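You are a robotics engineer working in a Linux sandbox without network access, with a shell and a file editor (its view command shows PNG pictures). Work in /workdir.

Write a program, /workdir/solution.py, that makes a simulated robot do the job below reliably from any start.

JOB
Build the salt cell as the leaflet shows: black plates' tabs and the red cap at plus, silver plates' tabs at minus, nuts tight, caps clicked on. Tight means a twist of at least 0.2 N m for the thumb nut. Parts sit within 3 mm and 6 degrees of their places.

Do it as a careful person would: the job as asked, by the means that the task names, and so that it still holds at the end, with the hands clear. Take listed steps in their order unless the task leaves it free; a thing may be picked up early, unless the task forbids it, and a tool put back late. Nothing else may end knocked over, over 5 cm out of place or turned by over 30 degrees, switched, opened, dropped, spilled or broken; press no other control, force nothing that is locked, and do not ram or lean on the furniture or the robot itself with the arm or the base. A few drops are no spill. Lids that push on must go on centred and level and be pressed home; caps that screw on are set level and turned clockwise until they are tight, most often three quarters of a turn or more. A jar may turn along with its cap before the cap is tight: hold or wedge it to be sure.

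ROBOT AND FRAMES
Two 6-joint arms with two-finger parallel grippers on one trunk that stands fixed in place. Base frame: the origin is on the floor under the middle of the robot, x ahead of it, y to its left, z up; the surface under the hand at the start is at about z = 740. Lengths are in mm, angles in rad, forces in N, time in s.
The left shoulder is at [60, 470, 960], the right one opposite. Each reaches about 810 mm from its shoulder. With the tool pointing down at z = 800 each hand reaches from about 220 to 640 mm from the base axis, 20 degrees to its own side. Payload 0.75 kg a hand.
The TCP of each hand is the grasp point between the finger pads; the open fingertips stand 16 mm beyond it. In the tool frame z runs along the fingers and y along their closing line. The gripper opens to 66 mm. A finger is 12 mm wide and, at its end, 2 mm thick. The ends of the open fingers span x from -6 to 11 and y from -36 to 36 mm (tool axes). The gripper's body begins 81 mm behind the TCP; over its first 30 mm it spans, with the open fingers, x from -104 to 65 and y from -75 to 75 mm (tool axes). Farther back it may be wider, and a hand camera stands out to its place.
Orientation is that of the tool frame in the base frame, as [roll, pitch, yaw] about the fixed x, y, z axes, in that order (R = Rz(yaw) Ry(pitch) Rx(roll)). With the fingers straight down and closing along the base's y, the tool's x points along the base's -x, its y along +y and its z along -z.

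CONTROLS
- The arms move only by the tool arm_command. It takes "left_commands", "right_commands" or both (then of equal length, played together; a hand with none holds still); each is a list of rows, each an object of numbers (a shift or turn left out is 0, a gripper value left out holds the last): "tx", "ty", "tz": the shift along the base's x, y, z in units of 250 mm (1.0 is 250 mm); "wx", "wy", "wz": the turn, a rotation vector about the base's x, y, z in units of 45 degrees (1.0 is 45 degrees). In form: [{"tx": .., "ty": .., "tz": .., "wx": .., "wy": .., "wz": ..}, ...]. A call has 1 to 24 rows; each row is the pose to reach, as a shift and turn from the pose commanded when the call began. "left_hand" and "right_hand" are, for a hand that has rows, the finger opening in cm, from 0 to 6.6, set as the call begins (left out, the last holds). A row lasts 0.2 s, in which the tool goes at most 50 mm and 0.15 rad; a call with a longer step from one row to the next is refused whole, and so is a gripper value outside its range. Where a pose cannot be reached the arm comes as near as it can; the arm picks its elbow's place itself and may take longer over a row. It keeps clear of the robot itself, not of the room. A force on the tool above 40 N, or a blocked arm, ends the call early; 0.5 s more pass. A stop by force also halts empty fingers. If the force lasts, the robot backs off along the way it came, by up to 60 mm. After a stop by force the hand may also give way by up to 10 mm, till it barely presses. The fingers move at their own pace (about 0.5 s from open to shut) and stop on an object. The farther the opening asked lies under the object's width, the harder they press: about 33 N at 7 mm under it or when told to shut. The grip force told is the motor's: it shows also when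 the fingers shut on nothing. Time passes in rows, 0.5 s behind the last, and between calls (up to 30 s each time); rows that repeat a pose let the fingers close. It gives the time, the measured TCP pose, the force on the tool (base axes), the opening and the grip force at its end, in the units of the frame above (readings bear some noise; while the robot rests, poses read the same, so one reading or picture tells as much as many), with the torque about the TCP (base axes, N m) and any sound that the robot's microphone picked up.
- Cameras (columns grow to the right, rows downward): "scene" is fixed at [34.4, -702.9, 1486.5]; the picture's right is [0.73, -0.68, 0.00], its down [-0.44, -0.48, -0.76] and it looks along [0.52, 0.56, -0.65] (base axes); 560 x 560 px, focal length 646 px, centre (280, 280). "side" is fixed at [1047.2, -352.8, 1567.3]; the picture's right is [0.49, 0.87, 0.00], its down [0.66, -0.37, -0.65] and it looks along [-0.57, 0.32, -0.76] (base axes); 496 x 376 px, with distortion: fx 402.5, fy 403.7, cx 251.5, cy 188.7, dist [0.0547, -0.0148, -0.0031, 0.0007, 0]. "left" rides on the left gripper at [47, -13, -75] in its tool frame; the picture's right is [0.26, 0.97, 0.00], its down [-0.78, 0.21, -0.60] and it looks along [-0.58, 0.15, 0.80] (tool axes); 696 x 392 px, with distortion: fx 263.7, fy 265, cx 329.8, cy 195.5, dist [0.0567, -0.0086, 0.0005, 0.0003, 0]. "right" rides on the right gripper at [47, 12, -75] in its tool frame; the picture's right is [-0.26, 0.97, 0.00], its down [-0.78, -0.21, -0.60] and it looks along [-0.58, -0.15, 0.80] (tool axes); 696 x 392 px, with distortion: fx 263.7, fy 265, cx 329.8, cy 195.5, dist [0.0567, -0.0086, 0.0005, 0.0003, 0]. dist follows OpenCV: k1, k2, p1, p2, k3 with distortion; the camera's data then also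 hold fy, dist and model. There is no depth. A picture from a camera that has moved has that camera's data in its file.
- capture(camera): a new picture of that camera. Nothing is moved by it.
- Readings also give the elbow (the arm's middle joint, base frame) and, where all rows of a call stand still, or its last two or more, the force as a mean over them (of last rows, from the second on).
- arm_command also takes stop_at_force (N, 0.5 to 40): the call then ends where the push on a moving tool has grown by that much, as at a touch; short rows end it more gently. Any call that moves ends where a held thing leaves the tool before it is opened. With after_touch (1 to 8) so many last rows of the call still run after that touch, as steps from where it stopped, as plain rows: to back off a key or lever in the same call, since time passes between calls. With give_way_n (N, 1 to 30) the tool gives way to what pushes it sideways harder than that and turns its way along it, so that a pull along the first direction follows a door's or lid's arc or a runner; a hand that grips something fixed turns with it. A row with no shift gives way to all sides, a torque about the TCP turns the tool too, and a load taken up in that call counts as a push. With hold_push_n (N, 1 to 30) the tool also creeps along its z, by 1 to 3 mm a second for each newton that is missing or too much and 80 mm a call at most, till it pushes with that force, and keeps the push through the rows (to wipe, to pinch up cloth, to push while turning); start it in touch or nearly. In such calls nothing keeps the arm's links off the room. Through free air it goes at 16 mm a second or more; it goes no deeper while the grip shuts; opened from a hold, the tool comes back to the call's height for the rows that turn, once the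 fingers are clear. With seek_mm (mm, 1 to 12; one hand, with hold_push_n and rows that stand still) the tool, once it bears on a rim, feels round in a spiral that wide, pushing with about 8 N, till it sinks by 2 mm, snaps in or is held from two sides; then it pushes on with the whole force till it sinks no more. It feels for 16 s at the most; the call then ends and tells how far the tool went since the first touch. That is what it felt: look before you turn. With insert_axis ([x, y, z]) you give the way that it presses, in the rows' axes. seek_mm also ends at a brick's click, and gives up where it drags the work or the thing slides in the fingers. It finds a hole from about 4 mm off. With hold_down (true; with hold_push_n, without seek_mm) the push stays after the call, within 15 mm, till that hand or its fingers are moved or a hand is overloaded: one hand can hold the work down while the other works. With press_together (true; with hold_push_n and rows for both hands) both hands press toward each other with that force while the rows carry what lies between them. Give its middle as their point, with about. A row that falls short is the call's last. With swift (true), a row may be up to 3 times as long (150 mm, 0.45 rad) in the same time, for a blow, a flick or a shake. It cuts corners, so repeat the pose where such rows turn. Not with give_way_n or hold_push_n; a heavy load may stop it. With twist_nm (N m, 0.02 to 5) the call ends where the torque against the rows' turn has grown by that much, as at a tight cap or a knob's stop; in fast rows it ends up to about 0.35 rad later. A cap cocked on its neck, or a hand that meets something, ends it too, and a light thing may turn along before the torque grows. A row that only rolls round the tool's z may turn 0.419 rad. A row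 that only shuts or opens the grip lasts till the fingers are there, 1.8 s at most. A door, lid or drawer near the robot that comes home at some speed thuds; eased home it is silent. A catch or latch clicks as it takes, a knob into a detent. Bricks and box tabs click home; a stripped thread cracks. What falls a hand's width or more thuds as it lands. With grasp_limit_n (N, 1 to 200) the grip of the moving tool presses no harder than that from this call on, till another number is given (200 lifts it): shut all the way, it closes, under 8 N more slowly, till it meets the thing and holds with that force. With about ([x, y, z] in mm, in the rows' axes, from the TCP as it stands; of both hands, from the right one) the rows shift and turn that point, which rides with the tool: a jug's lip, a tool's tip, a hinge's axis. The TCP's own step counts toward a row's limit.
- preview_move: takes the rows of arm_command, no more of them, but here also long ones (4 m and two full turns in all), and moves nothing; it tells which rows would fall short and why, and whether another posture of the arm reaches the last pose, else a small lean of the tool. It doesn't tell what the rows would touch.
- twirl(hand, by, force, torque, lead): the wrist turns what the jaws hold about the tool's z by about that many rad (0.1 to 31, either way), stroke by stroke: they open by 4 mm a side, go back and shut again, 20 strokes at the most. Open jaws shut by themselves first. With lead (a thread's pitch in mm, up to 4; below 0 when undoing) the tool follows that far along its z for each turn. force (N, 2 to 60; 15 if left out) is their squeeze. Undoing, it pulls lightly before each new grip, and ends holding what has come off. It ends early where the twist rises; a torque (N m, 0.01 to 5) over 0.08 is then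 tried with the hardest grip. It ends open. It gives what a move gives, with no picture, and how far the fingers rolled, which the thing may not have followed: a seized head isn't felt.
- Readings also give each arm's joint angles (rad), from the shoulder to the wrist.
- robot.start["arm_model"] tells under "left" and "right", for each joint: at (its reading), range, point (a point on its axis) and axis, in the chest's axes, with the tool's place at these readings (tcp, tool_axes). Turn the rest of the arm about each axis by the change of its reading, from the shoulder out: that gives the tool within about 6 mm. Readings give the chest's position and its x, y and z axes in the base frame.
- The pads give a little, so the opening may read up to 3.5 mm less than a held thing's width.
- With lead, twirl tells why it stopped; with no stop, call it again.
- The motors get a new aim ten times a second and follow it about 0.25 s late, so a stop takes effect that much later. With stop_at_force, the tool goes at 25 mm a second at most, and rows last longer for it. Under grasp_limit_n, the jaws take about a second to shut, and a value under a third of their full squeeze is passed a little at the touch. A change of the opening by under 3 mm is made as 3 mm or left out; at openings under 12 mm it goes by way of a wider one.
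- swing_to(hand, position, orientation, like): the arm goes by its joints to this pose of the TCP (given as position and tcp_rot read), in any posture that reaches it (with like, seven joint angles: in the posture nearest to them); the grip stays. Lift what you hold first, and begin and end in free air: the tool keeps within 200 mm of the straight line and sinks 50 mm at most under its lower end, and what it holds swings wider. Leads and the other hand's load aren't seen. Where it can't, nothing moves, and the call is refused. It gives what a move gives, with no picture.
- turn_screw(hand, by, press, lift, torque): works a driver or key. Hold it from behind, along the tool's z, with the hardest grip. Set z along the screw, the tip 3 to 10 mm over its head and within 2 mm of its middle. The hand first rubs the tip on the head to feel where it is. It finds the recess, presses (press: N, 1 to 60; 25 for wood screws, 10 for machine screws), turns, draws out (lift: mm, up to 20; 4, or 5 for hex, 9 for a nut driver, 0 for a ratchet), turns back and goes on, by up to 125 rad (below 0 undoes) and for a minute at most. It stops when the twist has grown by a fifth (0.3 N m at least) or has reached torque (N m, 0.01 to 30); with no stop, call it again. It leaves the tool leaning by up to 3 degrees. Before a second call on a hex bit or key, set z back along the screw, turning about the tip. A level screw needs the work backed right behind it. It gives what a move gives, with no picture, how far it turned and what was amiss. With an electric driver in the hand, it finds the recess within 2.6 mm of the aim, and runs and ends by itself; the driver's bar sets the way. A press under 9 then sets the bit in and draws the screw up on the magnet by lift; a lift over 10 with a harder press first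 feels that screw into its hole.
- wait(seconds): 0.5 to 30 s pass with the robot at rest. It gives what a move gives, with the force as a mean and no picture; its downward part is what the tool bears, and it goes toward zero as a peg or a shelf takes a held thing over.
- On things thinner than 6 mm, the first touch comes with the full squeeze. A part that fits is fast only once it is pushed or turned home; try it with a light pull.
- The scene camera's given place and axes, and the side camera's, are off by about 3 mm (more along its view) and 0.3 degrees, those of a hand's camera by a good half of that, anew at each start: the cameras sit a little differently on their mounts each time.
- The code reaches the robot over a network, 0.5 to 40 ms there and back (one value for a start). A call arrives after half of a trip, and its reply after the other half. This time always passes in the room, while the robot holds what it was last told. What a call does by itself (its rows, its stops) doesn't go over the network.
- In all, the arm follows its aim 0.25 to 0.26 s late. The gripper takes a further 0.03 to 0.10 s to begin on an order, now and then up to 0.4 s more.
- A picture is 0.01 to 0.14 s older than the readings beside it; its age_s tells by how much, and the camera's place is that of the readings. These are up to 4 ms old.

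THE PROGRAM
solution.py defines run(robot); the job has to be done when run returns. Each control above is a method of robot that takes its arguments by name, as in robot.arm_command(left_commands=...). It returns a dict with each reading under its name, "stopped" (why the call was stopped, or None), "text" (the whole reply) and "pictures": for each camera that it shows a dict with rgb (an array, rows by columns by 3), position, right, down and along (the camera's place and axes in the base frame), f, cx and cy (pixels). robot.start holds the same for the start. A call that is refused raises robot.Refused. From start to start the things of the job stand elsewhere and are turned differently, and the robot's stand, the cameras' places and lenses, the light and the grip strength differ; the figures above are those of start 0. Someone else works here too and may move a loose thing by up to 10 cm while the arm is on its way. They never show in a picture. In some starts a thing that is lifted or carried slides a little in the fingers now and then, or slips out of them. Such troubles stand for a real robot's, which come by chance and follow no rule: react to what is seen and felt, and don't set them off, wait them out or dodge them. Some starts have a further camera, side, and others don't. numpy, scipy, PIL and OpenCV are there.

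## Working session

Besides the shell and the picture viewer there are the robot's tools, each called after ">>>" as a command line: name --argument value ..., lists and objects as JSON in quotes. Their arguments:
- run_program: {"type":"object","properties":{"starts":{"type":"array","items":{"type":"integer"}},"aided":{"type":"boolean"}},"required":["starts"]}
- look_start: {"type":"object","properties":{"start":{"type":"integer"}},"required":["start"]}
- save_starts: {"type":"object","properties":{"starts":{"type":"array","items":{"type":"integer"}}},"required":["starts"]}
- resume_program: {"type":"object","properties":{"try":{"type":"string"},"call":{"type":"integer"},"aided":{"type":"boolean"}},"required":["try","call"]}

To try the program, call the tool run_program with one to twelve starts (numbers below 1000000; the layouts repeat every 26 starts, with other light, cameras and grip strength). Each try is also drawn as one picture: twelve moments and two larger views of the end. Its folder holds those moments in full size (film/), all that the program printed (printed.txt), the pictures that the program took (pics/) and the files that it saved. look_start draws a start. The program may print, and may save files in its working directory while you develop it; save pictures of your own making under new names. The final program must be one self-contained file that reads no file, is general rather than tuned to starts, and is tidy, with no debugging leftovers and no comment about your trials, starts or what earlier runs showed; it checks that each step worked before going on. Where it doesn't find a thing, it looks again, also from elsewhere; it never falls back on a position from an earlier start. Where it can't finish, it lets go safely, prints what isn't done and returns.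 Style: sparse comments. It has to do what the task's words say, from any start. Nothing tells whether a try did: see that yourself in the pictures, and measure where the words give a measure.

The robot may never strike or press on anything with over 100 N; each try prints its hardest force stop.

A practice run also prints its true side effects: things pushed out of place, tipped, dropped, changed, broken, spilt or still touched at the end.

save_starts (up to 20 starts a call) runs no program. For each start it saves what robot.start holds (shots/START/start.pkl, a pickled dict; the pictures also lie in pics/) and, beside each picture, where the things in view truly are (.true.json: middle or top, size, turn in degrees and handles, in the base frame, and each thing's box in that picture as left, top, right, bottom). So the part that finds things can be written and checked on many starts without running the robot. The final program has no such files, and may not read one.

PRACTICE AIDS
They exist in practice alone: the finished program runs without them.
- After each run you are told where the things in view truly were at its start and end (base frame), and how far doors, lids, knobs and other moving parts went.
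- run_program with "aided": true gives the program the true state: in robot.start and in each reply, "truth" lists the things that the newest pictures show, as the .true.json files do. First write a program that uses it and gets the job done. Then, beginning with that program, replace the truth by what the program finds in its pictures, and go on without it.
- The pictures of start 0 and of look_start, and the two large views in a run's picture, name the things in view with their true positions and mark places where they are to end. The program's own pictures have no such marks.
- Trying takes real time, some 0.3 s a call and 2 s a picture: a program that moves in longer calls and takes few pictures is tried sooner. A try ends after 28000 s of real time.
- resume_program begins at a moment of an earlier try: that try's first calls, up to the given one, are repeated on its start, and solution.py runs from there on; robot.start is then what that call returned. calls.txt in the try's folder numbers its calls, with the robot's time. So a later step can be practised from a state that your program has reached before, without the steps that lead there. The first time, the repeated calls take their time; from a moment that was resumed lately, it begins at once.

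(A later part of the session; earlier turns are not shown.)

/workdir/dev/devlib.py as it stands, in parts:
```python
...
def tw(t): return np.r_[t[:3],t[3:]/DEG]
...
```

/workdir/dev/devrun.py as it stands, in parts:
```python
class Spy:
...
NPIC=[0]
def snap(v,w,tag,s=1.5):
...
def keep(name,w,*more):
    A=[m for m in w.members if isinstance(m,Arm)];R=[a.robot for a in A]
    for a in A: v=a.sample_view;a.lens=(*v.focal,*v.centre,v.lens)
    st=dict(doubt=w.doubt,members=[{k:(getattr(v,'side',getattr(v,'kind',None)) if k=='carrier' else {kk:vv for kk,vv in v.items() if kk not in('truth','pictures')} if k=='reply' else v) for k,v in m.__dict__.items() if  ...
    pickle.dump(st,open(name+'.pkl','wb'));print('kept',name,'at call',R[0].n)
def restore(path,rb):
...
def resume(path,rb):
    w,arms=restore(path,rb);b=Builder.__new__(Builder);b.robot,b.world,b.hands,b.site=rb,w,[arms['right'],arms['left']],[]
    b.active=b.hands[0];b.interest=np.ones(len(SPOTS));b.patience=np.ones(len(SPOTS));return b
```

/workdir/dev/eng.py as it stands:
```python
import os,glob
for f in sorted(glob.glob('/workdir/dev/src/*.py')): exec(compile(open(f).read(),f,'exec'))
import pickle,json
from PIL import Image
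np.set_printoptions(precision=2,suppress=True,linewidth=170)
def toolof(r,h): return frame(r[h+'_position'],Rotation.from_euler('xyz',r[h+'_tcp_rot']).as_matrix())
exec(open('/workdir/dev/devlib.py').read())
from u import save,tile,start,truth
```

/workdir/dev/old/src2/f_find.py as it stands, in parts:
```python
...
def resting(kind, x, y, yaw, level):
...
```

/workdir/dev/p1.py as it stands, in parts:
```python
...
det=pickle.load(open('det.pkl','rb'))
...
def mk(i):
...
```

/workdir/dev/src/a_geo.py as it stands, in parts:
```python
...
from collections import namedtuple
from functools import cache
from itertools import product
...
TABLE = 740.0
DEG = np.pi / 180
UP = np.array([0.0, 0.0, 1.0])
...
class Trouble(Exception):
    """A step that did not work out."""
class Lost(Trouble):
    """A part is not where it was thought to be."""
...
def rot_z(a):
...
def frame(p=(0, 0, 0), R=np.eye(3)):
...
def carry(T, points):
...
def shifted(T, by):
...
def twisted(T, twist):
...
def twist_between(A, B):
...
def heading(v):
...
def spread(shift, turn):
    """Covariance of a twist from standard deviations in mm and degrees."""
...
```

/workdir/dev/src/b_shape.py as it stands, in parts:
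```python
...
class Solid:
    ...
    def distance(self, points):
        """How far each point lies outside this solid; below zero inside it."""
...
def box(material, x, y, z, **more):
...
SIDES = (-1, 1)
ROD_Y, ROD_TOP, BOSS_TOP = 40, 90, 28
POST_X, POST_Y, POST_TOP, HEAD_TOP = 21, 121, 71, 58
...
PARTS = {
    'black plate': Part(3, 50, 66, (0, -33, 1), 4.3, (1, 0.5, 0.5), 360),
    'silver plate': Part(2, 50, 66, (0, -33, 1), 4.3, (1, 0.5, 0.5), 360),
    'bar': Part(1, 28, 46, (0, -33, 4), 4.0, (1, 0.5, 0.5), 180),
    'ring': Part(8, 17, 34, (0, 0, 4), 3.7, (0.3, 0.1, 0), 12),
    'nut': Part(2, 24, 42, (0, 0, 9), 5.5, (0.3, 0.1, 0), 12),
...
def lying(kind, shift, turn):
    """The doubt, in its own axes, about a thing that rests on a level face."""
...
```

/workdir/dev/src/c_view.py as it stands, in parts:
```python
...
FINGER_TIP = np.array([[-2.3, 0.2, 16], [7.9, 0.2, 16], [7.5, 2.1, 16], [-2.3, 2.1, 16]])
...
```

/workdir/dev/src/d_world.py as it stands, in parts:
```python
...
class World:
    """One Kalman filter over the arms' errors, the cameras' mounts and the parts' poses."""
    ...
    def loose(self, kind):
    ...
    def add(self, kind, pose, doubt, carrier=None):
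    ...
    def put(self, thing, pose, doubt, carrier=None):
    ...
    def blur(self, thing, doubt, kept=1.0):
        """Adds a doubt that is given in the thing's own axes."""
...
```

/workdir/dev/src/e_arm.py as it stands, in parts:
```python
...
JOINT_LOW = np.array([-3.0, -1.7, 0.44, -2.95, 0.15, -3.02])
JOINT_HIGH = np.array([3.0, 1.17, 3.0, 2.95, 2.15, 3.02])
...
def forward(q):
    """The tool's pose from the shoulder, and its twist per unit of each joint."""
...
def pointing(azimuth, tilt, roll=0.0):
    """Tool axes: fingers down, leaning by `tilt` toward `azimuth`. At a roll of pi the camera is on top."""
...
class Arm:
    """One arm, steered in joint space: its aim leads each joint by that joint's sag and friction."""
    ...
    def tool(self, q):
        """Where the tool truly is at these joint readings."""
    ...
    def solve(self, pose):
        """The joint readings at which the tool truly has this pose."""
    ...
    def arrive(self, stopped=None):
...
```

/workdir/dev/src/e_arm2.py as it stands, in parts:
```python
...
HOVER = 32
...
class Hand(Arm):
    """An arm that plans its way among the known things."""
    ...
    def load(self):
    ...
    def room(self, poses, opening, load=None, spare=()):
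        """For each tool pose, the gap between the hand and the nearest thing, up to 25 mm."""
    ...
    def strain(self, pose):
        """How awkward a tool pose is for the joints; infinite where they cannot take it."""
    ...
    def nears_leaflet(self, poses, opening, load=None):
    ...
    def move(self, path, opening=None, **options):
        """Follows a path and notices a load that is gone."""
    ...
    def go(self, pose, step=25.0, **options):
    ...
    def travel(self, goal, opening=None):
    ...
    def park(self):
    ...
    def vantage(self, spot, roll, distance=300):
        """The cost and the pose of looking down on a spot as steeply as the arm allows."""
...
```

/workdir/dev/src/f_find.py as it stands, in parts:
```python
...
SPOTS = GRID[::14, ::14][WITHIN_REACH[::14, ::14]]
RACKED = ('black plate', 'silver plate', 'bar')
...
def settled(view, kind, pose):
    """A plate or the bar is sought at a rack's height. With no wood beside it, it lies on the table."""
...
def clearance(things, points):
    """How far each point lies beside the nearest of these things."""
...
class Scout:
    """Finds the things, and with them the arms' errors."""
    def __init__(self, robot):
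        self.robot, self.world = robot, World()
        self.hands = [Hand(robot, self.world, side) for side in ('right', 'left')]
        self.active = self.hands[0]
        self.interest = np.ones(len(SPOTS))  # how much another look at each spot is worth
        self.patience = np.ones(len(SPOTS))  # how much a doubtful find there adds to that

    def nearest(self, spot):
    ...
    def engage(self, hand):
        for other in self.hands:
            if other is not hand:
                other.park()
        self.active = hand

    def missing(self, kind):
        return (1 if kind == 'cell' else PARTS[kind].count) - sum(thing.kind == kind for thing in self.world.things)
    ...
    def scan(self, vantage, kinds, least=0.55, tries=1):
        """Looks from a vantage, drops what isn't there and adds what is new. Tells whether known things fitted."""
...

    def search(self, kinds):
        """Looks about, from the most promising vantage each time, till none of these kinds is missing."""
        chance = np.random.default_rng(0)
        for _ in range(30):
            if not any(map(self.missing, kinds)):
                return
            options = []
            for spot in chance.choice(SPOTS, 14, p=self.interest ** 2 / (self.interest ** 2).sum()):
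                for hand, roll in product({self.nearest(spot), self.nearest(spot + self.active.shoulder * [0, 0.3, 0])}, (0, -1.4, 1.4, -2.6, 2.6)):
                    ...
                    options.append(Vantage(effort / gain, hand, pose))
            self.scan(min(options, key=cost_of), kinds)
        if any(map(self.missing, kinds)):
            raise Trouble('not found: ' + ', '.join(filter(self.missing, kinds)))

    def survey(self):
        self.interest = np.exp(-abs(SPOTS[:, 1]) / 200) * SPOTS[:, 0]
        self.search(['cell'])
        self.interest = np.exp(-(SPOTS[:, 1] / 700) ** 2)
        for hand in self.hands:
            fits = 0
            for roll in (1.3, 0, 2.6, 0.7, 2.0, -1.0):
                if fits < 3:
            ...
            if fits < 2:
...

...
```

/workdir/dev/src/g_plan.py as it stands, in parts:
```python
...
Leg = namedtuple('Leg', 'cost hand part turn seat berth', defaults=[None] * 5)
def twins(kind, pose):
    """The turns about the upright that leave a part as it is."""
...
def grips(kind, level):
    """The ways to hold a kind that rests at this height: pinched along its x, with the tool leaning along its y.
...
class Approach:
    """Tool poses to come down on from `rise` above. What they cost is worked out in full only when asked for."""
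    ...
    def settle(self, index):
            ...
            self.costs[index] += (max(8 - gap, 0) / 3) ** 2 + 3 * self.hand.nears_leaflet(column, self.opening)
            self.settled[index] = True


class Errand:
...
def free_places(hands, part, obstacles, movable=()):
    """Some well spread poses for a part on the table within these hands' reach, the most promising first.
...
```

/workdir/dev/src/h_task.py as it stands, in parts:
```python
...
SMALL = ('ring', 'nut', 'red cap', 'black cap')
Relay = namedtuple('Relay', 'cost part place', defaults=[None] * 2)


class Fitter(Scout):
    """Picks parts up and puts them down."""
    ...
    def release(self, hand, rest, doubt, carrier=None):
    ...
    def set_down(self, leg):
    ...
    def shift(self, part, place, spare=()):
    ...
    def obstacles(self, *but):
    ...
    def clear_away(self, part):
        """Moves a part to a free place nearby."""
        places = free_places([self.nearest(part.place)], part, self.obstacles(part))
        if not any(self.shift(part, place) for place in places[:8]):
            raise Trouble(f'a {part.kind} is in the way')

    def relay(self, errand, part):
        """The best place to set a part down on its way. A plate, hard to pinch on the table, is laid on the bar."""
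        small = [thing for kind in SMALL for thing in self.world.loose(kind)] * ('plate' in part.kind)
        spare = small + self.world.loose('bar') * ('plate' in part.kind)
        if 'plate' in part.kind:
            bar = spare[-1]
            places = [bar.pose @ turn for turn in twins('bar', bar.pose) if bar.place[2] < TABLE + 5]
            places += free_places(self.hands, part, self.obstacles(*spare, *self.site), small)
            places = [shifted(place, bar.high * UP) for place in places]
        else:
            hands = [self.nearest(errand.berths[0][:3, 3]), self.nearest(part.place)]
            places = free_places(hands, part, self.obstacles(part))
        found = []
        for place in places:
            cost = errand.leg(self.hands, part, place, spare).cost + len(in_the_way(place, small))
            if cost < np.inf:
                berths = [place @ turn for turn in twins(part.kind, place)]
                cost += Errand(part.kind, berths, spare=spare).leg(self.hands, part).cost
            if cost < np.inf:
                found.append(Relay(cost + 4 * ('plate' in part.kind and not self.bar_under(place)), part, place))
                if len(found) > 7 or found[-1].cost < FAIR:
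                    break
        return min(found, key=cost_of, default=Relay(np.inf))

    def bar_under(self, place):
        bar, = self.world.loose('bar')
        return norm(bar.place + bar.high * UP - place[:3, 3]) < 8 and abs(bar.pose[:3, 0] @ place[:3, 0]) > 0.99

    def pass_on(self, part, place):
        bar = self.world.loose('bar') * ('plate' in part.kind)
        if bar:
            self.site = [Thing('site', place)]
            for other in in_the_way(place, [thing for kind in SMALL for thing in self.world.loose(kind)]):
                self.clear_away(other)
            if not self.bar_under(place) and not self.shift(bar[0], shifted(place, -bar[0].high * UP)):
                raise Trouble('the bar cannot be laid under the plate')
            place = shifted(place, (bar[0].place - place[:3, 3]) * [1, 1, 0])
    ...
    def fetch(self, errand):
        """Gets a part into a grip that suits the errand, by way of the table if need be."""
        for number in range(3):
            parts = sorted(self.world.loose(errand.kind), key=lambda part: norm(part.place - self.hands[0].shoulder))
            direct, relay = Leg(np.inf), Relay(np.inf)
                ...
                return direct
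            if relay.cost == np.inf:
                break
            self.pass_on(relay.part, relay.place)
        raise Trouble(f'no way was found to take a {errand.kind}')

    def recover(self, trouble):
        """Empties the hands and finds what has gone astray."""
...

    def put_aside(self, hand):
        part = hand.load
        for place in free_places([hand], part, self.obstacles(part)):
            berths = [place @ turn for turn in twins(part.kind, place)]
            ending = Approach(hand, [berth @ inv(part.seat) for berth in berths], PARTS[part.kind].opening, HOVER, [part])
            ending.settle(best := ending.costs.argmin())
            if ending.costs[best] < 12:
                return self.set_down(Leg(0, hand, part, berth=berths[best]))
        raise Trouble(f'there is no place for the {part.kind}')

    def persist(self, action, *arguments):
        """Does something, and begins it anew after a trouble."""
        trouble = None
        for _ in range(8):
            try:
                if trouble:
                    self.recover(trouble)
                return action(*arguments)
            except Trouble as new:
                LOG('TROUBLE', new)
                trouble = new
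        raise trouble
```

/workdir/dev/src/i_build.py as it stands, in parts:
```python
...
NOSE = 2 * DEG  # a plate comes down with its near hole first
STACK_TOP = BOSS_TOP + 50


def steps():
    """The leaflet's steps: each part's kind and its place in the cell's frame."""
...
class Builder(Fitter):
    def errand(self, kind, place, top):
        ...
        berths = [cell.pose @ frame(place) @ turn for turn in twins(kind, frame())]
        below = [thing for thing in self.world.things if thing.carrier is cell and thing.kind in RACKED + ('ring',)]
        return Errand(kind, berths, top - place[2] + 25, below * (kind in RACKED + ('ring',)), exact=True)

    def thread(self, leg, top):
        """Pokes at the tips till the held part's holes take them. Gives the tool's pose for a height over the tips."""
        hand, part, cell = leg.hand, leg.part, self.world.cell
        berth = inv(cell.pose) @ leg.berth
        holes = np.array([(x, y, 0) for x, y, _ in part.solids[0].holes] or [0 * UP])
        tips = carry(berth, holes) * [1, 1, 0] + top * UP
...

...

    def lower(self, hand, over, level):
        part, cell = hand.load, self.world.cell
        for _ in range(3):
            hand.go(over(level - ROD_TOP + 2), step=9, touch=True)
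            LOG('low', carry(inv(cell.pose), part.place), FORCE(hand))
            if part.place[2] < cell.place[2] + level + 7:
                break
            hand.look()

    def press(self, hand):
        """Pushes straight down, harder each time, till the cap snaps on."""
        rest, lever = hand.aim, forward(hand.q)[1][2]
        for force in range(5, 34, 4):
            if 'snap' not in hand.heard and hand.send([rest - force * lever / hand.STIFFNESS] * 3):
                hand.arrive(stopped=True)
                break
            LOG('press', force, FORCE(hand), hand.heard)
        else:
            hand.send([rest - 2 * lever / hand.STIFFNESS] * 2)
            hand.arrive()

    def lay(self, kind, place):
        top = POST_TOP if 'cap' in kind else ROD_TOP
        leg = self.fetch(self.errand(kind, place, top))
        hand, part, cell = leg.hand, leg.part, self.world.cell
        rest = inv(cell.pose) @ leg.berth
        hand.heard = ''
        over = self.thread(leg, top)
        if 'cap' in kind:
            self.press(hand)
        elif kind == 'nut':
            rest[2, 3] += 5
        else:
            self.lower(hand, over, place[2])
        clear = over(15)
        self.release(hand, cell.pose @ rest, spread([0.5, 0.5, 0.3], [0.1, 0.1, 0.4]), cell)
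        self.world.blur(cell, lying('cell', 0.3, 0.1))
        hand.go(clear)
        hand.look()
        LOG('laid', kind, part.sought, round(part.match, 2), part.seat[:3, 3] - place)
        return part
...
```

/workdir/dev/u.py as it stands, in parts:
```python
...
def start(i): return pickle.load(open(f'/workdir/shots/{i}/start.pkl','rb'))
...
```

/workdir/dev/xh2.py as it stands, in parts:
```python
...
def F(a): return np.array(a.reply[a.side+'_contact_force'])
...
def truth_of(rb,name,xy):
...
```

```bash
cd /workdir/dev; python - <<'E'
def sub(f,a,b):
    s=open('src/'+f).read();assert s.count(a)==1,(f,a,s.count(a));open('src/'+f,'w').write(s.replace(a,b))
sub('f_find.py','''    def search(self, kinds):''','''    def search(self, kinds, views=25):''')
sub('f_find.py','''        chance = np.random.default_rng(0)
        for _ in range(30):''','''        for _ in range(views):''')
sub('f_find.py','for spot in chance.choice(','for spot in self.chance.choice(')
sub('f_find.py','''            self.scan(min(options, key=cost_of), kinds)
        if any(map(self.missing, kinds)):
            raise Trouble('not found: ' + ', '.join(filter(self.missing, kinds)))
''','''            with suppress(Trouble):
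                self.scan(min(options, key=cost_of), kinds)

    def need(self, kind):
        """The loose things of a kind, which are sought if none is known."""
        if not self.world.loose(kind):
            self.interest += 0.05
            self.search([kind])
        if not self.world.loose(kind):
            raise Trouble(f'no {kind} is to be found')
        return self.world.loose(kind)
''')
sub('f_find.py','''        self.search(['cell'])
''','''        self.search(['cell'])
        if not self.world.cell:
            raise Trouble('the cell is not to be found')
''')
sub('f_find.py','''        self.active = self.hands[0]
''','''        self.active, self.chance = self.hands[0], np.random.default_rng(0)
''')
sub('a_geo.py','from functools','from contextlib import suppress\nfrom functools')
sub('../devrun.py','b.active=b.hands[0];','b.active=b.hands[0];b.chance=np.random.default_rng(0);')
sub('h_task.py','''        if not any(self.shift(part, place) for place in places[:8]):
            raise Trouble(f'a {part.kind} is in the way')
''','''        if not any(self.shift(part, place) for place in places[:8]):
            self.drag(part)

    def drag(self, part):
        """Sets a fingertip on a small part that is beyond a pinch, and draws it toward the shoulder."""
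        hand = self.engage(self.nearest(part.place))
        ways = [DRAG * rot_z(a * DEG)[0] for a in range(0, 360, 15)]
        ways = [way for way in ways if clearance(self.obstacles(part), part.place + np.outer([0.5, 1], way)).min() > part.high[0] + 12]
        way = min(ways, key=lambda way: norm(part.place + way - hand.shoulder), default=None)
        tips, options = np.r_[FINGER_TIP, FINGER_TIP * [1, -1, 1]], []

        def over(R, height, share=0):
            tip = tips[tips @ R[2] < (tips @ R[2]).min() + 0.5].mean(0)
            return frame(part.place + share * way + (part.high[2] + height) * UP - R @ tip, R)

        for aside, tilt, roll in product(range(-30, 31, 10), range(30, 66, 5), range(0, 360, 30)):
            R = pointing(heading(part.place - hand.shoulder) + aside * DEG, tilt * DEG, roll * DEG)
            if way is not None and hand.strain(over(R, 0)) < 12:
                path = Approach(hand, [over(R, -2, share) for share in (0, 0.5, 1)], 0, HOVER, [part])
                options.append(Choice(sum(map(path.settle, range(3))) + 6 * abs(np.sin(roll * DEG)), R))
        cost, R = min(options, key=cost_of, default=Choice(np.inf, None))
        LOG('drag', way, cost, hand.solve(over(R, 0)) if R is not None else None)
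        if cost == np.inf:
            raise Trouble(f'a {part.kind} is out of reach')
        hand.travel(over(R, HOVER), 20)
        hand.look()
        if part.match < 0.5:
            raise Lost(part, 'is not where it was')
        hand.move([hand.solve(over(R, height)) for height in (22, 14, 9, 5, 2, -1, -4)], 0, pause=3, touch=True)
        hand.move([hand.solve(over(R, -4, share)) for share in np.linspace(0, 1, 12)[1:]], touch=True)
        moved = (hand.pose - over(R, 0))[:3, 3] * [1, 1, 0]
        hand.go(shifted(hand.pose, HOVER * UP), step=12)
        hand.grip(34)
        self.world.put(part, shifted(part.pose, moved), lying(part.kind, 4, 0))
        hand.look()
        LOG('dragged', moved, part.match)
        if part.match < 0.5:
            raise Lost(part, 'did not come along')
''')
sub('h_task.py',"Relay = namedtuple('Relay', 'cost part place', defaults=[None] * 2)\n","DRAG = 50\nRelay = namedtuple('Relay', 'cost part place', defaults=[None] * 2)\nChoice = namedtuple('Choice', 'cost what')\n")
sub('g_plan.py','''            self.settled[index] = True
''','''            self.settled[index] = True
        return self.costs[index]
''')
sub('f_find.py','''        self.active = hand
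''','''        self.active = hand
        return hand
''')
sub('h_task.py','''            parts = sorted(self.world.loose(errand.kind), key''','''            parts = sorted(self.need(errand.kind), key''')
sub('h_task.py','''        spare = small + self.world.loose('bar') * ('plate' in part.kind)
''','''        spare = small + self.need('bar') if 'plate' in part.kind else []
''')
sub('h_task.py','''            if relay.cost == np.inf:
                break
            self.pass_on(relay.part, relay.place)
''','''            if relay.cost < np.inf:
                self.pass_on(relay.part, relay.place)
            elif errand.kind in ('ring', 'nut'):
                self.drag(parts[0])
            else:
                break
''')
s=open('src/h_task.py').read();s=s[:s.index("    def recover(")]
s+='''    def put_aside(self, hand):
        part = hand.load
        for place in free_places([hand], part, self.obstacles(part)):
            berths = [place @ turn for turn in twins(part.kind, place)]
            ending = Approach(hand, [berth @ inv(part.seat) for berth in berths], PARTS[part.kind].opening, HOVER, [part])
            best = ending.costs.argmin()
            if ending.settle(best) < 12:
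                return self.set_down(Leg(0, hand, part, berth=berths[best]))
        raise Trouble(f'there is no place for the {part.kind}')

    def recover(self, trouble):
        """Empties the hand and looks for what has gone astray."""
        if isinstance(trouble, Lost) and trouble.part in self.world.things:
            self.world.things.remove(trouble.part)
            self.interest = np.exp(-norm(SPOTS - trouble.part.place, axis=1) / 90)
            self.patience[:] = 1
            self.search([trouble.part.kind], 12)
        elif self.active.load:
            self.put_aside(self.active)

    def persist(self, action, *arguments):
        """Does something, and begins it anew after a trouble."""
        trouble = None
        for _ in range(8):
            try:
                if trouble:
                    self.recover(trouble)
                return action(*arguments)
            except Trouble as new:
                LOG('TROUBLE', new)
                trouble = new
        raise trouble
'''
open('src/h_task.py','w').write(s)
s=open('src/i_build.py').read();s=s[:s.index("    def lower(")]
s=s.replace("STACK_TOP = BOSS_TOP + 50\n","STACK_TOP = BOSS_TOP + 50\nNUT_TURNS, PITCH = 5.5, 1.0\nTIGHT = 0.2\n")
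s+='''    def lower(self, hand, over, level):
        for _ in range(3):
            hand.go(over(level - ROD_TOP + 2), step=9, touch=True)
            LOG('low', carry(inv(self.world.cell.pose), hand.load.place))
            if hand.load.place[2] < self.world.cell.place[2] + level + 7:
                break
            hand.look()

    def confirm(self, hand, part):
        """Whether a part shows in its place, from here or from above."""
        for roll in (None, 0, -1.3, 1.3):
            if roll is not None:
                hand.travel(hand.vantage(part.place, roll, 200).pose, 66)
            hand.look()
            LOG('confirm', part.kind, part.sought, round(part.match, 2), part.seat[:3, 3])
            if part.match > 0.55:
                return True
        return False

    def lay(self, kind, place):
        top = POST_TOP if 'cap' in kind else ROD_TOP
        leg = self.fetch(self.errand(kind, place, top))
        hand, part, cell = leg.hand, leg.part, self.world.cell
        berth = inv(cell.pose) @ leg.berth
        try:
            over = self.thread(leg, berth, top)
            if kind in LOOSE_FITS:
                self.lower(hand, over, place[2])
        except Lost:
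            if norm(carry(inv(cell.pose), part.place)[:2] - place[:2]) > 5:
                raise
        clear = shifted(hand.pose, (cell.place[2] + top + 15 - part.place[2]) * UP)
        rest = shifted(berth, {'nut': NUT_TURNS * PITCH, 'red cap': 1, 'black cap': 1}.get(kind, 0) * UP)
        self.release(hand, cell.pose @ rest, spread([0.5, 0.5, 0.4], [0.1, 0.1, 0.4]), cell)
        self.world.blur(cell, lying('cell', 0.3, 0.1))
        hand.go(clear)
        if not self.confirm(hand, part):
            raise Lost(part, 'is not in its place')
        return leg

    def come_down(self, hand, part, seat):
        """Brings the open fingers around a part on the cell."""
        self.engage(hand)
        hand.travel(shifted(part.pose @ inv(seat), 25 * UP), PARTS[part.kind].opening)
        hand.look()
        hand.go(part.pose @ inv(seat), step=7)

    def let_go(self, hand, part):
        hand.follow([hand.q], PARTS[part.kind].opening, pause=2, touch=True)
        hand.go(shifted(hand.pose, 25 * UP))
        self.world.blur(self.world.cell, lying('cell', 0.3, 0.1))
        hand.look()

    def snap_on(self, leg):
        """Grips a cap on its post and pushes straight down, harder each time, till it clicks."""
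        hand, cap = leg.hand, leg.part
        self.come_down(hand, cap, leg.seat)
        hand.grip(0)
        rest, lever, stopped = hand.aim, forward(hand.q)[1][2], None
        for force in range(5, 34, 4):
            if not stopped and 'snap' not in hand.heard:
                stopped = hand.send([rest - force * lever / hand.STIFFNESS] * 3)
                LOG('press', force, FORCE(hand), hand.heard)
        hand.arrive(stopped or hand.send([rest] * 2))
        self.world.blur(cap, spread([0, 0, 1], 0))
        self.let_go(hand, cap)
        LOG('snapped', cap.seat[:3, 3], cap.match)
        if 'snap' not in hand.heard:
            raise Trouble(f'the {cap.kind} has not clicked')

    def sweep(self, nut, hand):
        """The longest arc of tool poses, in the cell's frame, on which a hand can turn a nut clockwise."""
        cell = self.world.cell
        axis, best = cell.pose @ frame((*nut.seat[:2, 3], STACK_TOP + 2)), []
        for grip in grips('nut', TABLE + STACK_TOP):
            poses = [axis @ frame(R=rot_z(-a * DEG)) @ inv(grip.seat) for a in range(0, 540, 3)]
            arc = []
            for pose, gap in zip(poses, hand.room(poses, PARTS['nut'].opening, spare=[nut])):
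                if gap < 3 or hand.strain(pose) > 5 or hand.nears_leaflet([pose], 66):
                    arc = []
                elif arc and abs(hand.solve(pose) - hand.solve(arc[-1])).max() > 0.15:
                    arc = [pose]
                else:
                    arc = arc + [pose]
                if len(best) < len(arc) <= 55:
                    best = arc
        return inv(cell.pose) @ np.reshape(best, (-1, 4, 4))

    def tighten(self, nut):
        """Turns a nut, stroke by stroke, till the twist stays high. The pads then slip over its flats, which spares the thread."""
        cell = self.world.cell
        hand, arc = max(((hand, self.sweep(nut, hand)) for hand in self.hands), key=lambda pair: len(pair[1]))
        if len(arc) < 11:
            raise Trouble('there is no room to turn the nut')
        share, idle, firm = (len(arc) - 1) * 3 / 360, [0.0], 0
        marks = np.linspace(0, len(arc) - 1, int(len(arc) / 2.5) + 2)

        def stroke():
            poses = [twisted(arc[int(k)], k % 1 * twist_between(arc[int(k)], arc[int(np.ceil(k))])) for k in marks]
            return [hand.solve(cell.pose @ pose) for pose in poses]

        def twist():
            return -hand.pose[:3, 2] @ hand.reply[hand.side + '_ft_torque'] / abs(hand.pose[2, 2])

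        self.come_down(hand, nut, inv(cell.pose @ arc[0]) @ nut.pose)
        for number in range(int(2 * NUT_TURNS / share)):
            path, near = stroke(), nut.seat[2, 3] < STACK_TOP + PITCH or number * share > NUT_TURNS
            twists = []
            for piece in np.array_split(path[1:], 6 if near else 1):
                hand.follow(piece, 0, pause=0 if twists else 3, touch=True)
                twists.append(twist() - np.median(idle) * near)
            LOG('stroke', number, np.array(twists), hand.opening, nut.seat[2, 3].round(1), round(nut.match, 2), TRUTH(self, nut))
            if hand.opening < PARTS['nut'].width - 5:
                self.let_go(hand, nut)
                raise Trouble('the nut is not between the fingers')
            idle += twists * (not near)
            firm = firm + 1 if near and np.mean(twists) > TIGHT / 2 and max(twists) > 1.25 * TIGHT else 0
            if firm == 2:
                return self.let_go(hand, nut)
            hand.follow(path[-2::-1], 36, pause=2)
            nut.seat[2, 3] = max(nut.seat[2, 3] - share * PITCH, STACK_TOP - 0.5)
            if number % 3 == 0:
                self.world.blur(nut, spread([0, 0, 0.4], 0))
                self.world.blur(cell, lying('cell', 0.3, 0.1))
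                hand.look()
        self.let_go(hand, nut)
        raise Trouble('the nut does not get tight')

    def clear_behind(self):
        """Brings forward the small parts that the stack would hide from the hands."""
        for _ in range(12):
            small = [part for kind in SMALL for part in self.world.loose(kind)]
            hidden = [part for part in small if BEHIND.distance(carry(inv(self.world.cell.pose), part.place)) < 0]
            if hidden:
                self.clear_away(min(hidden, key=lambda part: norm(part.place - self.nearest(part.place).shoulder)))

    def fit(self, kind, place):
        for hand in self.hands:
            hand.heard = ''
        leg = self.persist(self.lay, kind, place)
        if kind == 'nut':
            self.persist(self.tighten, leg.part)
        elif 'cap' in kind:
            self.persist(self.snap_on, leg)

    def withdraw(self):
        """Puts down what is held and takes the hands out of the way."""
        with suppress(Trouble):
            if self.active.load:
                self.put_aside(self.active)
        for hand in self.hands:
            with suppress(Trouble):
                hand.park()


def run(robot):
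    builder, left = Builder(robot), steps()
    try:
        builder.persist(builder.survey)
        with suppress(Trouble):
            builder.persist(builder.clear_behind)
        while left:
            builder.fit(*left[0])
            left.pop(0)
    except Trouble as trouble:
        print(f'Stopped, since {trouble}. Not done: ' + ', '.join(kind for kind, _ in left))
    builder.withdraw()
'''
s=s.replace("TIGHT = 0.2\n","TIGHT = 0.2\nLOOSE_FITS = RACKED + ('ring',)\nBEHIND = box('wood', (0, 300), (-100, 145), (-20, 20))\n")
s=s.replace("thing.kind in RACKED + ('ring',)]","thing.kind in LOOSE_FITS]").replace("below * (kind in RACKED + ('ring',))","below * (kind in LOOSE_FITS)")
s=s.replace("def thread(self, leg, top):","def thread(self, leg, berth, top):").replace("        berth = inv(cell.pose) @ leg.berth\n        holes","        holes")
open('src/i_build.py','w').write(s)
E
cat > xf.py <<'E'
def FORCE(a): return F(a)
def TRUTH(b,t):
    x=truth_of(b.robot,'nut',t.place[:2]);return x and x['yaw']
_run=run
def run(robot):
    global LOG
    rb=Spy(robot);out=open('log.txt','w');B=[];t0=time.time()
    def LOG(*a):
        print('%4d %4.0f p%d'%(rb.n,getattr(rb,'last',{'t':0})['t'],NPIC[0]),*a,file=out,flush=True)
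        if a[0]=='TROUBLE': print(rb.n,*a)
    ob=World.observe;cp=Arm.capture;last=[None]
    def capture(h):
        if last[0]: snap(*last[0],'v',1)
        v=cp(h);last[0]=(v,h.world);return v
    def observe(w,c,v,*a):
        r=ob(w,c,v,*a);last[0]=None
        if getattr(v,'done',0): NPIC[0]-=1
        v.done=1;snap(v,w,'v',1);return r
    World.observe=observe;Arm.capture=capture
    pk=Fitter.pick
    def pick(b,leg):
        P=leg.part.pose@leg.turn@inv(leg.seat)
        LOG('PICK',leg.hand.side,leg.part.kind,leg.part.place.round(),'->',leg.berth[:3,3].round(),'cost %.1f tilt %.0f %s'%(leg.cost,np.arccos(-P[2,2])/DEG,'top' if P[2,0]>.01 else 'under'))
        pk(b,leg);LOG('held',leg.hand.opening,tw(twist_between(leg.seat,leg.part.seat)))
    Fitter.pick=pick
    sv=Scout.survey
    def survey(b):
        sv(b);B.append(b);keep('cal',b.world);LOG('survey',b.world.cell.place,[k for k in PARTS if b.missing(k)])
    Scout.survey=survey
    ps=Fitter.recover
    def recover(b,t): keep('tr%d'%rb.n,b.world);ps(b,t)
    Fitter.recover=recover
    global DETECT
    def DETECT(kind,score,share,pose,odd=0):
        if share>.6: LOG('det',kind,'%.2f %.2f'%(score,share),pose[:3,3].round())
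    _run(rb)
    print('real %.0f cpu %.0f pics %d'%(time.time()-t0,time.process_time(),NPIC[0]))
E
sed -i "s/;print('kept',name,'at call',R\[0\].n)//" devrun.py
cat > p2.py <<'E'
exec(open('p1.py').read())
import eng;eng.LOG=lambda *a:(a[0] in('TROUBLE','drag') and print('  ',*a));eng.FORCE=eng.TRUTH=lambda *a:0;eng.shows_mouth=lambda *a:False
T=[0,0]
def follow(self,path,opening=None,pause=0,touch=False,**o):
    n=0;q=self.q
    for t in path:
        st=twist_between(forward(q)[0],forward(t)[0]);n+=int(max(norm(st[:3])/47,norm(st[3:])/.14))+1;q=t
        if not np.all((JOINT_LOW-.035<t)&(t<JOINT_HIGH+.035)): print('   LIMIT',t)
    T[0]+=.2*(n+pause+2)+.5
    self.q=q;self.pose=self.tool(q);self.reply=dict(self.reply)
    if opening is not None: self.reply[self.side+'_gripper_width']=opening or WID[0]
    n=[t for t in self.world.things if t.kind=='nut' and t.carrier is self.world.cell]
    self.reply[self.side+'_ft_torque']=np.array([0,0,.3*bool(n and n[-1].seat[2,3]<77.9 and n[0].seat[2,3]<77.9)])
Arm.follow=follow
def send(self,*a): self.heard='snap'
Arm.send=send;Arm.arrive=lambda *a:None
def look(self):
    T[1]+=1
    for t in self.world.things: t.match=1;t.sought=50
Hand.look=look
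WID=[0];pk=Fitter.pick
def pick(self,leg):
    WID[0]=PARTS[leg.part.kind].width
    P=leg.part.pose@leg.turn@inv(leg.seat);Q=leg.berth@inv(leg.seat)
    if V or leg.cost>9: print('   %s %s %s->%s cost %.1f tilt %.0f %s'%(leg.hand.side,leg.part.kind,leg.part.place[:2].round(),leg.berth[:2,3].round(),leg.cost,np.arccos(-P[2,2])/DEG,'top' if P[2,0]>.01 else 'under'),leg.hand.solve(P)[2:],leg.hand.solve(Q)[2:],'t %.0f'%T[0])
    N[0]+=1;pk(self,leg)
Fitter.pick=pick
V=len(sys.argv)==2
for i in map(int,sys.argv[1:]):
    T[:]=0,0;N=[0];t0=time.time();rng=np.random.default_rng(i)
    def init(b,rb):
        b.world,b.hands=mk(i);b.site=[];b.active=b.hands[0];b.survey=lambda:None
        for k in('red cap','black cap'):
            d=det[(i,k)][0];x,y=d[3:5]
            if not(240<x<500 and abs(y)<250) or min(norm(t.place[:2]-(x,y)) for t in b.world.things)<35:
                while True:
                    x,y=rng.uniform(280,460),rng.uniform(-150,150)
                    if min(norm(t.place[:2]-(x,y)) for t in b.world.things)>45: break
            b.world.add(k,resting(k,x,y,rng.uniform(0,6.28),TABLE),spread(1,1))
    Builder.__init__=init
    run(None)
    print(i,'robot s %.0f looks %d picks %d cpu %.0f'%(*T,N[0],time.time()-t0),flush=True)
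E
python p2.py 0
```

```text
   drag [-12.94 -48.3    0.  ] inf [ 0.7   1.17  0.86 -0.87  0.44  2.16]
   TROUBLE a ring is out of reach
   drag [-12.94 -48.3    0.  ] inf [ 0.7   1.17  0.86 -0.87  0.44  2.16]
   TROUBLE a ring is out of reach
   drag [-12.94 -48.3    0.  ] inf [ 0.7   1.17  0.86 -0.87  0.44  2.16]
   TROUBLE a ring is out of reach
   drag [-12.94 -48.3    0.  ] inf [ 0.7   1.17  0.86 -0.87  0.44  2.16]
   TROUBLE a ring is out of reach
   drag [-12.94 -48.3    0.  ] inf [ 0.7   1.17  0.86 -0.87  0.44  2.16]
   TROUBLE a ring is out of reach
   drag [-12.94 -48.3    0.  ] inf [ 0.7   1.17  0.86 -0.87  0.44  2.16]
   TROUBLE a ring is out of reach
   drag [-12.94 -48.3    0.  ] inf [ 0.7   1.17  0.86 -0.87  0.44  2.16]
   TROUBLE a ring is out of reach
   drag [-12.94 -48.3    0.  ] inf [ 0.7   1.17  0.86 -0.87  0.44  2.16]
   TROUBLE a ring is out of reach
   right bar [ 600. -439.]->[ 290. -120.] cost 1.6 tilt 12 under [ 1.58  0.03  0.68 -0.12] [ 1.93  0.34  0.64 -1.54] t 2
   left black plate [601. 128.]->[ 290. -120.] cost 0.7 tilt 22 under [ 1.18  0.18  0.71 -0.44] [ 1.24  0.11  0.65 -0.26] t 19
   right black plate [ 290. -120.]->[ 550. -100.] cost 2.7 tilt 20 top [ 1.52 -0.3   1.12 -0.73] [1.02 0.36 1.03 1.9 ] t 38
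   right ring [ 359. -393.]->[550. -60.] cost 0.8 tilt 39 top [ 2.18 -0.87  0.89 -0.5 ] [ 1.18 -0.77  0.65 -1.87] t 67
   right ring [ 362. -323.]->[ 550. -140.] cost 0.4 tilt 35 top [ 2.14 -0.87  0.82 -0.64] [ 1.24 -0.74  0.86 -1.6 ] t 94
   right silver plate [ 577. -281.]->[ 550. -100.] cost 4.8 tilt 20 top [ 1.69 -0.2   0.48 -2.72] [1.01 0.36 1.05 1.91] t 113
   right ring [ 468. -301.]->[550. -60.] cost 0.7 tilt 39 top [ 1.84 -1.    0.84 -0.88] [ 1.18 -0.76  0.66 -1.89] t 138
   right ring [323. -66.]->[ 550. -140.] cost 0.4 tilt 35 top [ 1.18 -0.53  1.37 -0.83] [ 1.24 -0.73  0.87 -1.62] t 166
   left black plate [624. 204.]->[ 290. -120.] cost 0.6 tilt 22 under [ 1.31  0.11  0.62 -0.25] [ 1.24  0.11  0.65 -0.26] t 184
   right black plate [ 290. -120.]->[ 550. -100.] cost 2.7 tilt 20 top [ 1.52 -0.3   1.12 -0.73] [1.01 0.35 1.07 1.91] t 204
   left ring [463. 146.]->[390.  80.] cost 0.1 tilt 35 top [ 1.3  -0.69  1.12 -1.1 ] [ 1.41 -0.74  1.02 -1.12] t 232
   right ring [390.  80.]->[550. -60.] cost 0.2 tilt 35 top [1.12 0.64 0.62 2.03] [1.19 0.55 0.62 2.21] t 248
   left ring [442. 304.]->[350. 100.] cost 0.0 tilt 35 top [ 1.92 -0.92  0.81 -0.89] [ 1.38 -0.6   1.22 -0.88] t 270
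   right ring [350. 100.]->[ 550. -140.] cost 0.1 tilt 35 top [1.17 0.63 0.56 2.1 ] [1.44 0.72 0.59 1.91] t 287
   right silver plate [ 588. -360.]->[ 290. -120.] cost 2.1 tilt 12 under [ 1.58 -0.03  0.67  0.1 ] [ 1.93  0.33  0.65 -1.54] t 310
   right silver plate [ 290. -120.]->[ 550. -100.] cost 0.5 tilt 35 top [1.99 0.97 0.77 0.87] [1.17 0.7  0.96 1.61] t 332
   left ring [562. 433.]->[390.  80.] cost 0.0 tilt 35 top [ 1.32 -0.67  1.15 -1.03] [ 1.25 -0.65  1.19 -1.04] t 356
   right ring [390.  80.]->[550. -60.] cost 0.2 tilt 39 top [1.18 0.81 0.57 1.86] [1.26 0.69 0.56 2.08] t 374
   drag [-12.94 -48.3    0.  ] inf [ 0.7   1.17  0.86 -0.87  0.44  2.16]
   TROUBLE a ring is out of reach
   drag [-12.94 -48.3    0.  ] inf [ 0.7   1.17  0.86 -0.87  0.44  2.16]
   TROUBLE a ring is out of reach
   drag [-12.94 -48.3    0.  ] inf [ 0.7   1.17  0.86 -0.87  0.44  2.16]
   TROUBLE a ring is out of reach
   drag [-12.94 -48.3    0.  ] inf [ 0.7   1.17  0.86 -0.87  0.44  2.16]
   TROUBLE a ring is out of reach
   drag [-12.94 -48.3    0.  ] inf [ 0.7   1.17  0.86 -0.87  0.44  2.16]
   TROUBLE a ring is out of reach
   drag [-12.94 -48.3    0.  ] inf [ 0.7   1.17  0.86 -0.87  0.44  2.16]
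   TROUBLE a ring is out of reach
   drag [-12.94 -48.3    0.  ] inf [ 0.7   1.17  0.86 -0.87  0.44  2.16]
   TROUBLE a ring is out of reach
   drag [-12.94 -48.3    0.  ] inf [ 0.7   1.17  0.86 -0.87  0.44  2.16]
   TROUBLE a ring is out of reach
Stopped, since a ring is out of reach. Not done: ring, black plate, bar, nut, nut, red cap, black cap
0 robot s 397 looks 76 picks 18 cpu 110
```

```bash
cd /workdir/dev; cat > p10.py <<'E'
exec(open('p1.py').read())
tips=np.r_[FINGER_TIP, FINGER_TIP * [1, -1, 1]]
for i in (0,14,22):
  w,H=mk(i);h=H[0];c=w.cell
  r=max((r for r in w.loose('ring') if abs(r.place[1]-c.place[1])<150),key=lambda r:norm(r.place-h.shoulder));rows=[]
  for aside,tilt,roll in product(range(-40,41,10),range(30,81,5),range(0,360,30)):
    R=pointing(heading(r.place-h.shoulder)+aside*DEG,tilt*DEG,roll*DEG);tip=tips[tips@R[2]<(tips@R[2]).min()+.5].mean(0)
    P=[frame(r.place+(0,-k,6+z)-R@tip,R) for k,z in ((0,0),(25,0),(50,0),(0,30),(50,30))]
    s=h.strain(P[0])
    if s<25:
      g=h.room(P,0,spare=[r]);rows.append((aside,tilt,roll,s,*g,*h.solve(P[0])[1:]))
  rows=np.array(rows);print(i,r.place,len(rows))
  print(rows[np.argsort(-rows[:,4:7].min(1))[:5]].round(1));print(rows[np.argsort(-rows[:,4])[:3]].round(1))
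E
python p10.py
```

```text
0 [652. -59. 740.] 158
[[ 10.   45.  240.    9.4  -2.1  -3.6  -2.7  12.5  -2.4   1.2   0.8   0.4   0.4  -2.6]
 [ 10.   50.    0.   13.   -3.3  -3.3  -3.6  -2.9   1.7   1.1   0.9   0.7   0.3  -0.8]
 [  0.   50.  330.   18.   -3.7  -3.6  -3.1  -3.2  -3.1   1.1   0.9  -0.    0.2  -0.5]
 [ 10.   50.   60.   12.9  -3.3  -1.7  -3.8   5.7  -3.8   1.1   0.9   0.7   0.3   0.2]
 [  0.   50.    0.   17.9  -3.8  -3.3  -3.3  -3.1   5.5   1.1   0.9   0.    0.2  -0. ]]
[[ 10.   50.   30.   12.9   0.8  -5.1  -2.9  17.   -2.9   1.1   0.9   0.7   0.3  -0.3]
 [  0.   45.   30.   10.5  -0.4  -0.4  -5.6   4.8  -5.1   1.2   0.8   0.    0.4   0.5]
 [  0.   45.  210.   10.6  -0.6  -4.8  -4.6   8.5  -2.3   1.2   0.9  -0.    0.3  -2.6]]
14 [664. -83. 740.] 220
[[10.  45.  60.   8.9  5.4  6.7  8.1  7.7 25.   1.2  0.8  0.4  0.4  0.5]
 [10.  45.  30.   8.9  4.5 12.2  8.2  4.5  8.2  1.2  0.8  0.4  0.4 -0. ]
 [10.  50.  30.  12.8  3.9  4.   3.2  4.6  5.   1.1  0.9  0.7  0.3 -0.3]
 [ 0.  45.  30.  10.2 -1.5  4.1  5.8 -1.5 19.2  1.1  0.9  0.   0.4  0.5]
 [10.  50.  60.  12.8 -1.7 -1.7 -1.7  2.  21.5  1.1  0.9  0.7  0.3  0.2]]
[[10.  45.  60.   8.9  5.4  6.7  8.1  7.7 25.   1.2  0.8  0.4  0.4  0.5]
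 [10.  45.   0.   8.9  5.4 -4.3  5.8 15.2  9.9  1.2  0.8  0.4  0.4 -0.5]
 [10.  45.  30.   8.9  4.5 12.2  8.2  4.5  8.2  1.2  0.8  0.4  0.4 -0. ]]
22 [635. -65. 740.] 400
[[ 20.   40.  240.    9.7  -5.2  -6.   -2.    7.9   6.3   1.2   0.8   0.5   0.6  -2.9]
 [ 30.   55.  240.    4.8  -6.4  -6.1  -6.1  -5.   -0.5   1.2   0.9   1.2   0.6   2.6]
 [ 10.   40.   60.    5.6  -6.5  -4.1   5.9   5.7  16.4   1.1   0.8   0.3   0.5   0.6]
 [ 30.   50.  330.    5.6  -6.7  -5.   -5.5   3.7  -4.6   1.2   0.9   1.    0.6  -1.9]
 [ 20.   50.  240.    9.3  -7.5  -4.3  -4.9   3.2   1.2   1.1   1.    1.    0.4   2.9]]
[[ 20.   40.  240.    9.7  -5.2  -6.   -2.    7.9   6.3   1.2   0.8   0.5   0.6  -2.9]
 [ 30.   55.  240.    4.8  -6.4  -6.1  -6.1  -5.   -0.5   1.2   0.9   1.2   0.6   2.6]
 [ 10.   40.   60.    5.6  -6.5  -4.1   5.9   5.7  16.4   1.1   0.8   0.3   0.5   0.6]]
```

```bash
cd /workdir/dev; grep -l -i "drag\|hook" *.py; ls -t *.py | sed -n 1,60p | tr '\n' ' '; cat p7.py; python -c "
import pickle;s=pickle.load(open('/workdir/shots/0/start.pkl','rb'));print(s['arm_model']['right']['range'])"
```

```text
p2.py
p10.py p2.py devrun.py xf.py p9.py p1.py x18.py s12.py x17.py s11.py s10.py x16.py x15.py s9.py s8.py off.py x14.py x13.py devlib.py s7.py rp.py s6.py s5.py x12.py s3.py s4.py s2.py s1.py x11.py x10.py x9.py p8.py t16.py p7.py p6.py p4.py an9.py x8.py p5.py p3.py t15.py x7.py x6.py x5.py x4.py xh2.py t14.py xh.py t13.py x3.py t12.py x2.py t11.py tl.py x1.py t10.py hp.py t9.py t8.py t7.py exec(open('p1.py').read())
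b=Builder.__new__(Builder);b.world,b.hands=mk(int(sys.argv[1]));b.site=[];w=b.world;L=b.hands[1]
for pl in w.loose('black plate'):
  print(pl.place)
  for g in grips('black plate',754):
    P=pl.pose@inv(g.seat);A=Approach(L,[P],66,HOVER,[pl]);c=A.costs[0];A.settle(0)
    if c<np.inf and g.cost<2.5 and abs(P[2,1])<.01: print('  %.0f'%(np.arccos(-P[2,2])/DEG),g.exact,inv(g.seat)[1,3].round(),L.solve(P),'%.1f %.1f'%(c,A.costs[0]),L.room(A.columns[0],66,spare=[pl]))
small=[t for k in SMALL for t in w.loose(k)];bar=w.loose('bar')
for p in free_places(b.hands,pl,b.obstacles(*small,*bar),small)[:12]:
    p=shifted(p,8*UP);print(p[:2,3],round(heading(p[:3,1])/DEG),len(in_the_way(p,small)),b.errand('black plate',(0,0,28),90).leg(b.hands,pl,p,small+bar).cost,[Errand('black plate',[p],spare=small+bar).leg(b.hands,q).cost for q in w.loose('black plate')])
[[-3.05433, 3.05433], [-1.81514, 1.22173], [0.0, 0.0], [0.03491, 3.10669], [-3.05433, 3.05433], [-1.8326, 2.19911], [-3.05433, 3.05433]]
```

```bash
cd /workdir/dev; cat > p11.py <<'E'
exec(open('p1.py').read())
from scipy.optimize import differential_evolution as de
BX=[((-22,22),(-74,74),(-98,-72)),((-105,-30),(-23,23),(-138,-90)),((30,63),(3,21),(-92,-70)),((-30,30),(-22,22),(-140,-92)),((-30,30),(-32,32),(-215,-140))]
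BX=[box('jet',*b) for b in BX]
i=int(sys.argv[1]);w,H=mk(i);h=H[0];c=w.cell
thin=carry(c.pose,[(0,s*40,z) for s in SIDES for z in np.arange(30,88,3.)]+[(s*21,121,z) for s in SIDES for z in (60,64,68)])
r=max((r for r in w.loose('ring') if abs(r.place[1]-c.place[1])<150),key=lambda r:norm(r.place-h.shoulder))
def poses(x,L):
    aside,tilt,roll,op,dr,da,phi=x
    tips=np.r_[FINGER_TIP+[0,op/2,0],(FINGER_TIP+[0,op/2,0])*[1,-1,1]]
    R=pointing(heading(r.place-h.shoulder)+aside*DEG,tilt*DEG,roll*DEG);tip=tips[np.argmin(tips@R[2])]
    p=r.place+dr*rot_z(da*DEG)[:,0];d=rot_z(phi*DEG)[:,0]
    return [frame(p+d*k*L+(7+z)*UP-R@tip,R) for k,z in ((0,0),(.33,0),(.66,0),(1,0),(0,14),(1,14))]
def gap(x,L):
    P=poses(x,L);q=np.array([h.solve(P[k]) for k in(0,3)])
    pen=400*np.maximum(q[:,1]-1.19,0).max()+100*np.maximum(.5-q[:,2],0).max()+100*np.maximum(.2-q[:,4],0).max()+100*np.maximum(abs(q[:,[3,5]])-2.95,0).max()
    if pen>15: return 20+pen
    g=h.room(P,x[3],spare=[r]).min()
    for p in P:
        l=carry(inv(p),thin);g=min(g,min(b.distance(l).min() for b in BX)-6)
    return pen-g
for L,rng in((0,(0,1)),(30,(-130,-50)),(30,(-220,-140))):
    o=de(gap,[(-45,45),(30,70),(-180,180),(0,66),(0,6),(-180,180),rng],args=(L,),popsize=14,maxiter=45,seed=0,polish=False)
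    print(i,L,'gap %.1f'%-o.fun,o.x.round(),h.solve(poses(o.x,L)[0]),flush=True)
E
export OMP_NUM_THREADS=1; (python p11.py 0; python p11.py 14) > o0.txt & python p11.py 22 > o22.txt; wait; cat o0.txt o22.txt
```

```text
0 0 gap 17.0 [ 25.  50.  47.  57.   6. -90.   1.] [ 0.52  1.19  0.75  0.8   0.56 -0.26]
0 30 gap 15.5 [  7.  47. -16.  65.   5. -90. -61.] [ 0.52  1.19  0.76  0.38  0.42 -0.76]
0 30 gap 4.4 [  10.   49.  -47.   54.    6.  -73. -190.] [ 0.53  1.19  0.75  0.49  0.42 -1.44]
14 0 gap 17.0 [ 13.  47.  61.  59.   2. 118.   0.] [0.54 1.18 0.74 0.44 0.45 0.48]
14 30 gap 17.0 [ 12.  48.  71.  51.   3. -48. -70.] [0.52 1.18 0.76 0.5  0.42 0.6 ]
14 30 gap 11.4 [   4.   49.   88.   62.    5.    4. -141.] [0.54 1.19 0.73 0.21 0.38 1.28]
22 0 gap 9.4 [ 31.  49.  65.  65.   6. -68.   0.] [ 0.49  1.19  0.73  0.85  0.68 -0.08]
22 30 gap 9.6 [ 31.  48.  63.  65.   6. -63. -83.] [ 0.5   1.19  0.72  0.8   0.68 -0.05]
22 30 gap 3.5 [  24.   44.   52.   65.    6.  -28. -141.] [0.54 1.18 0.7  0.6  0.64 0.03]
```

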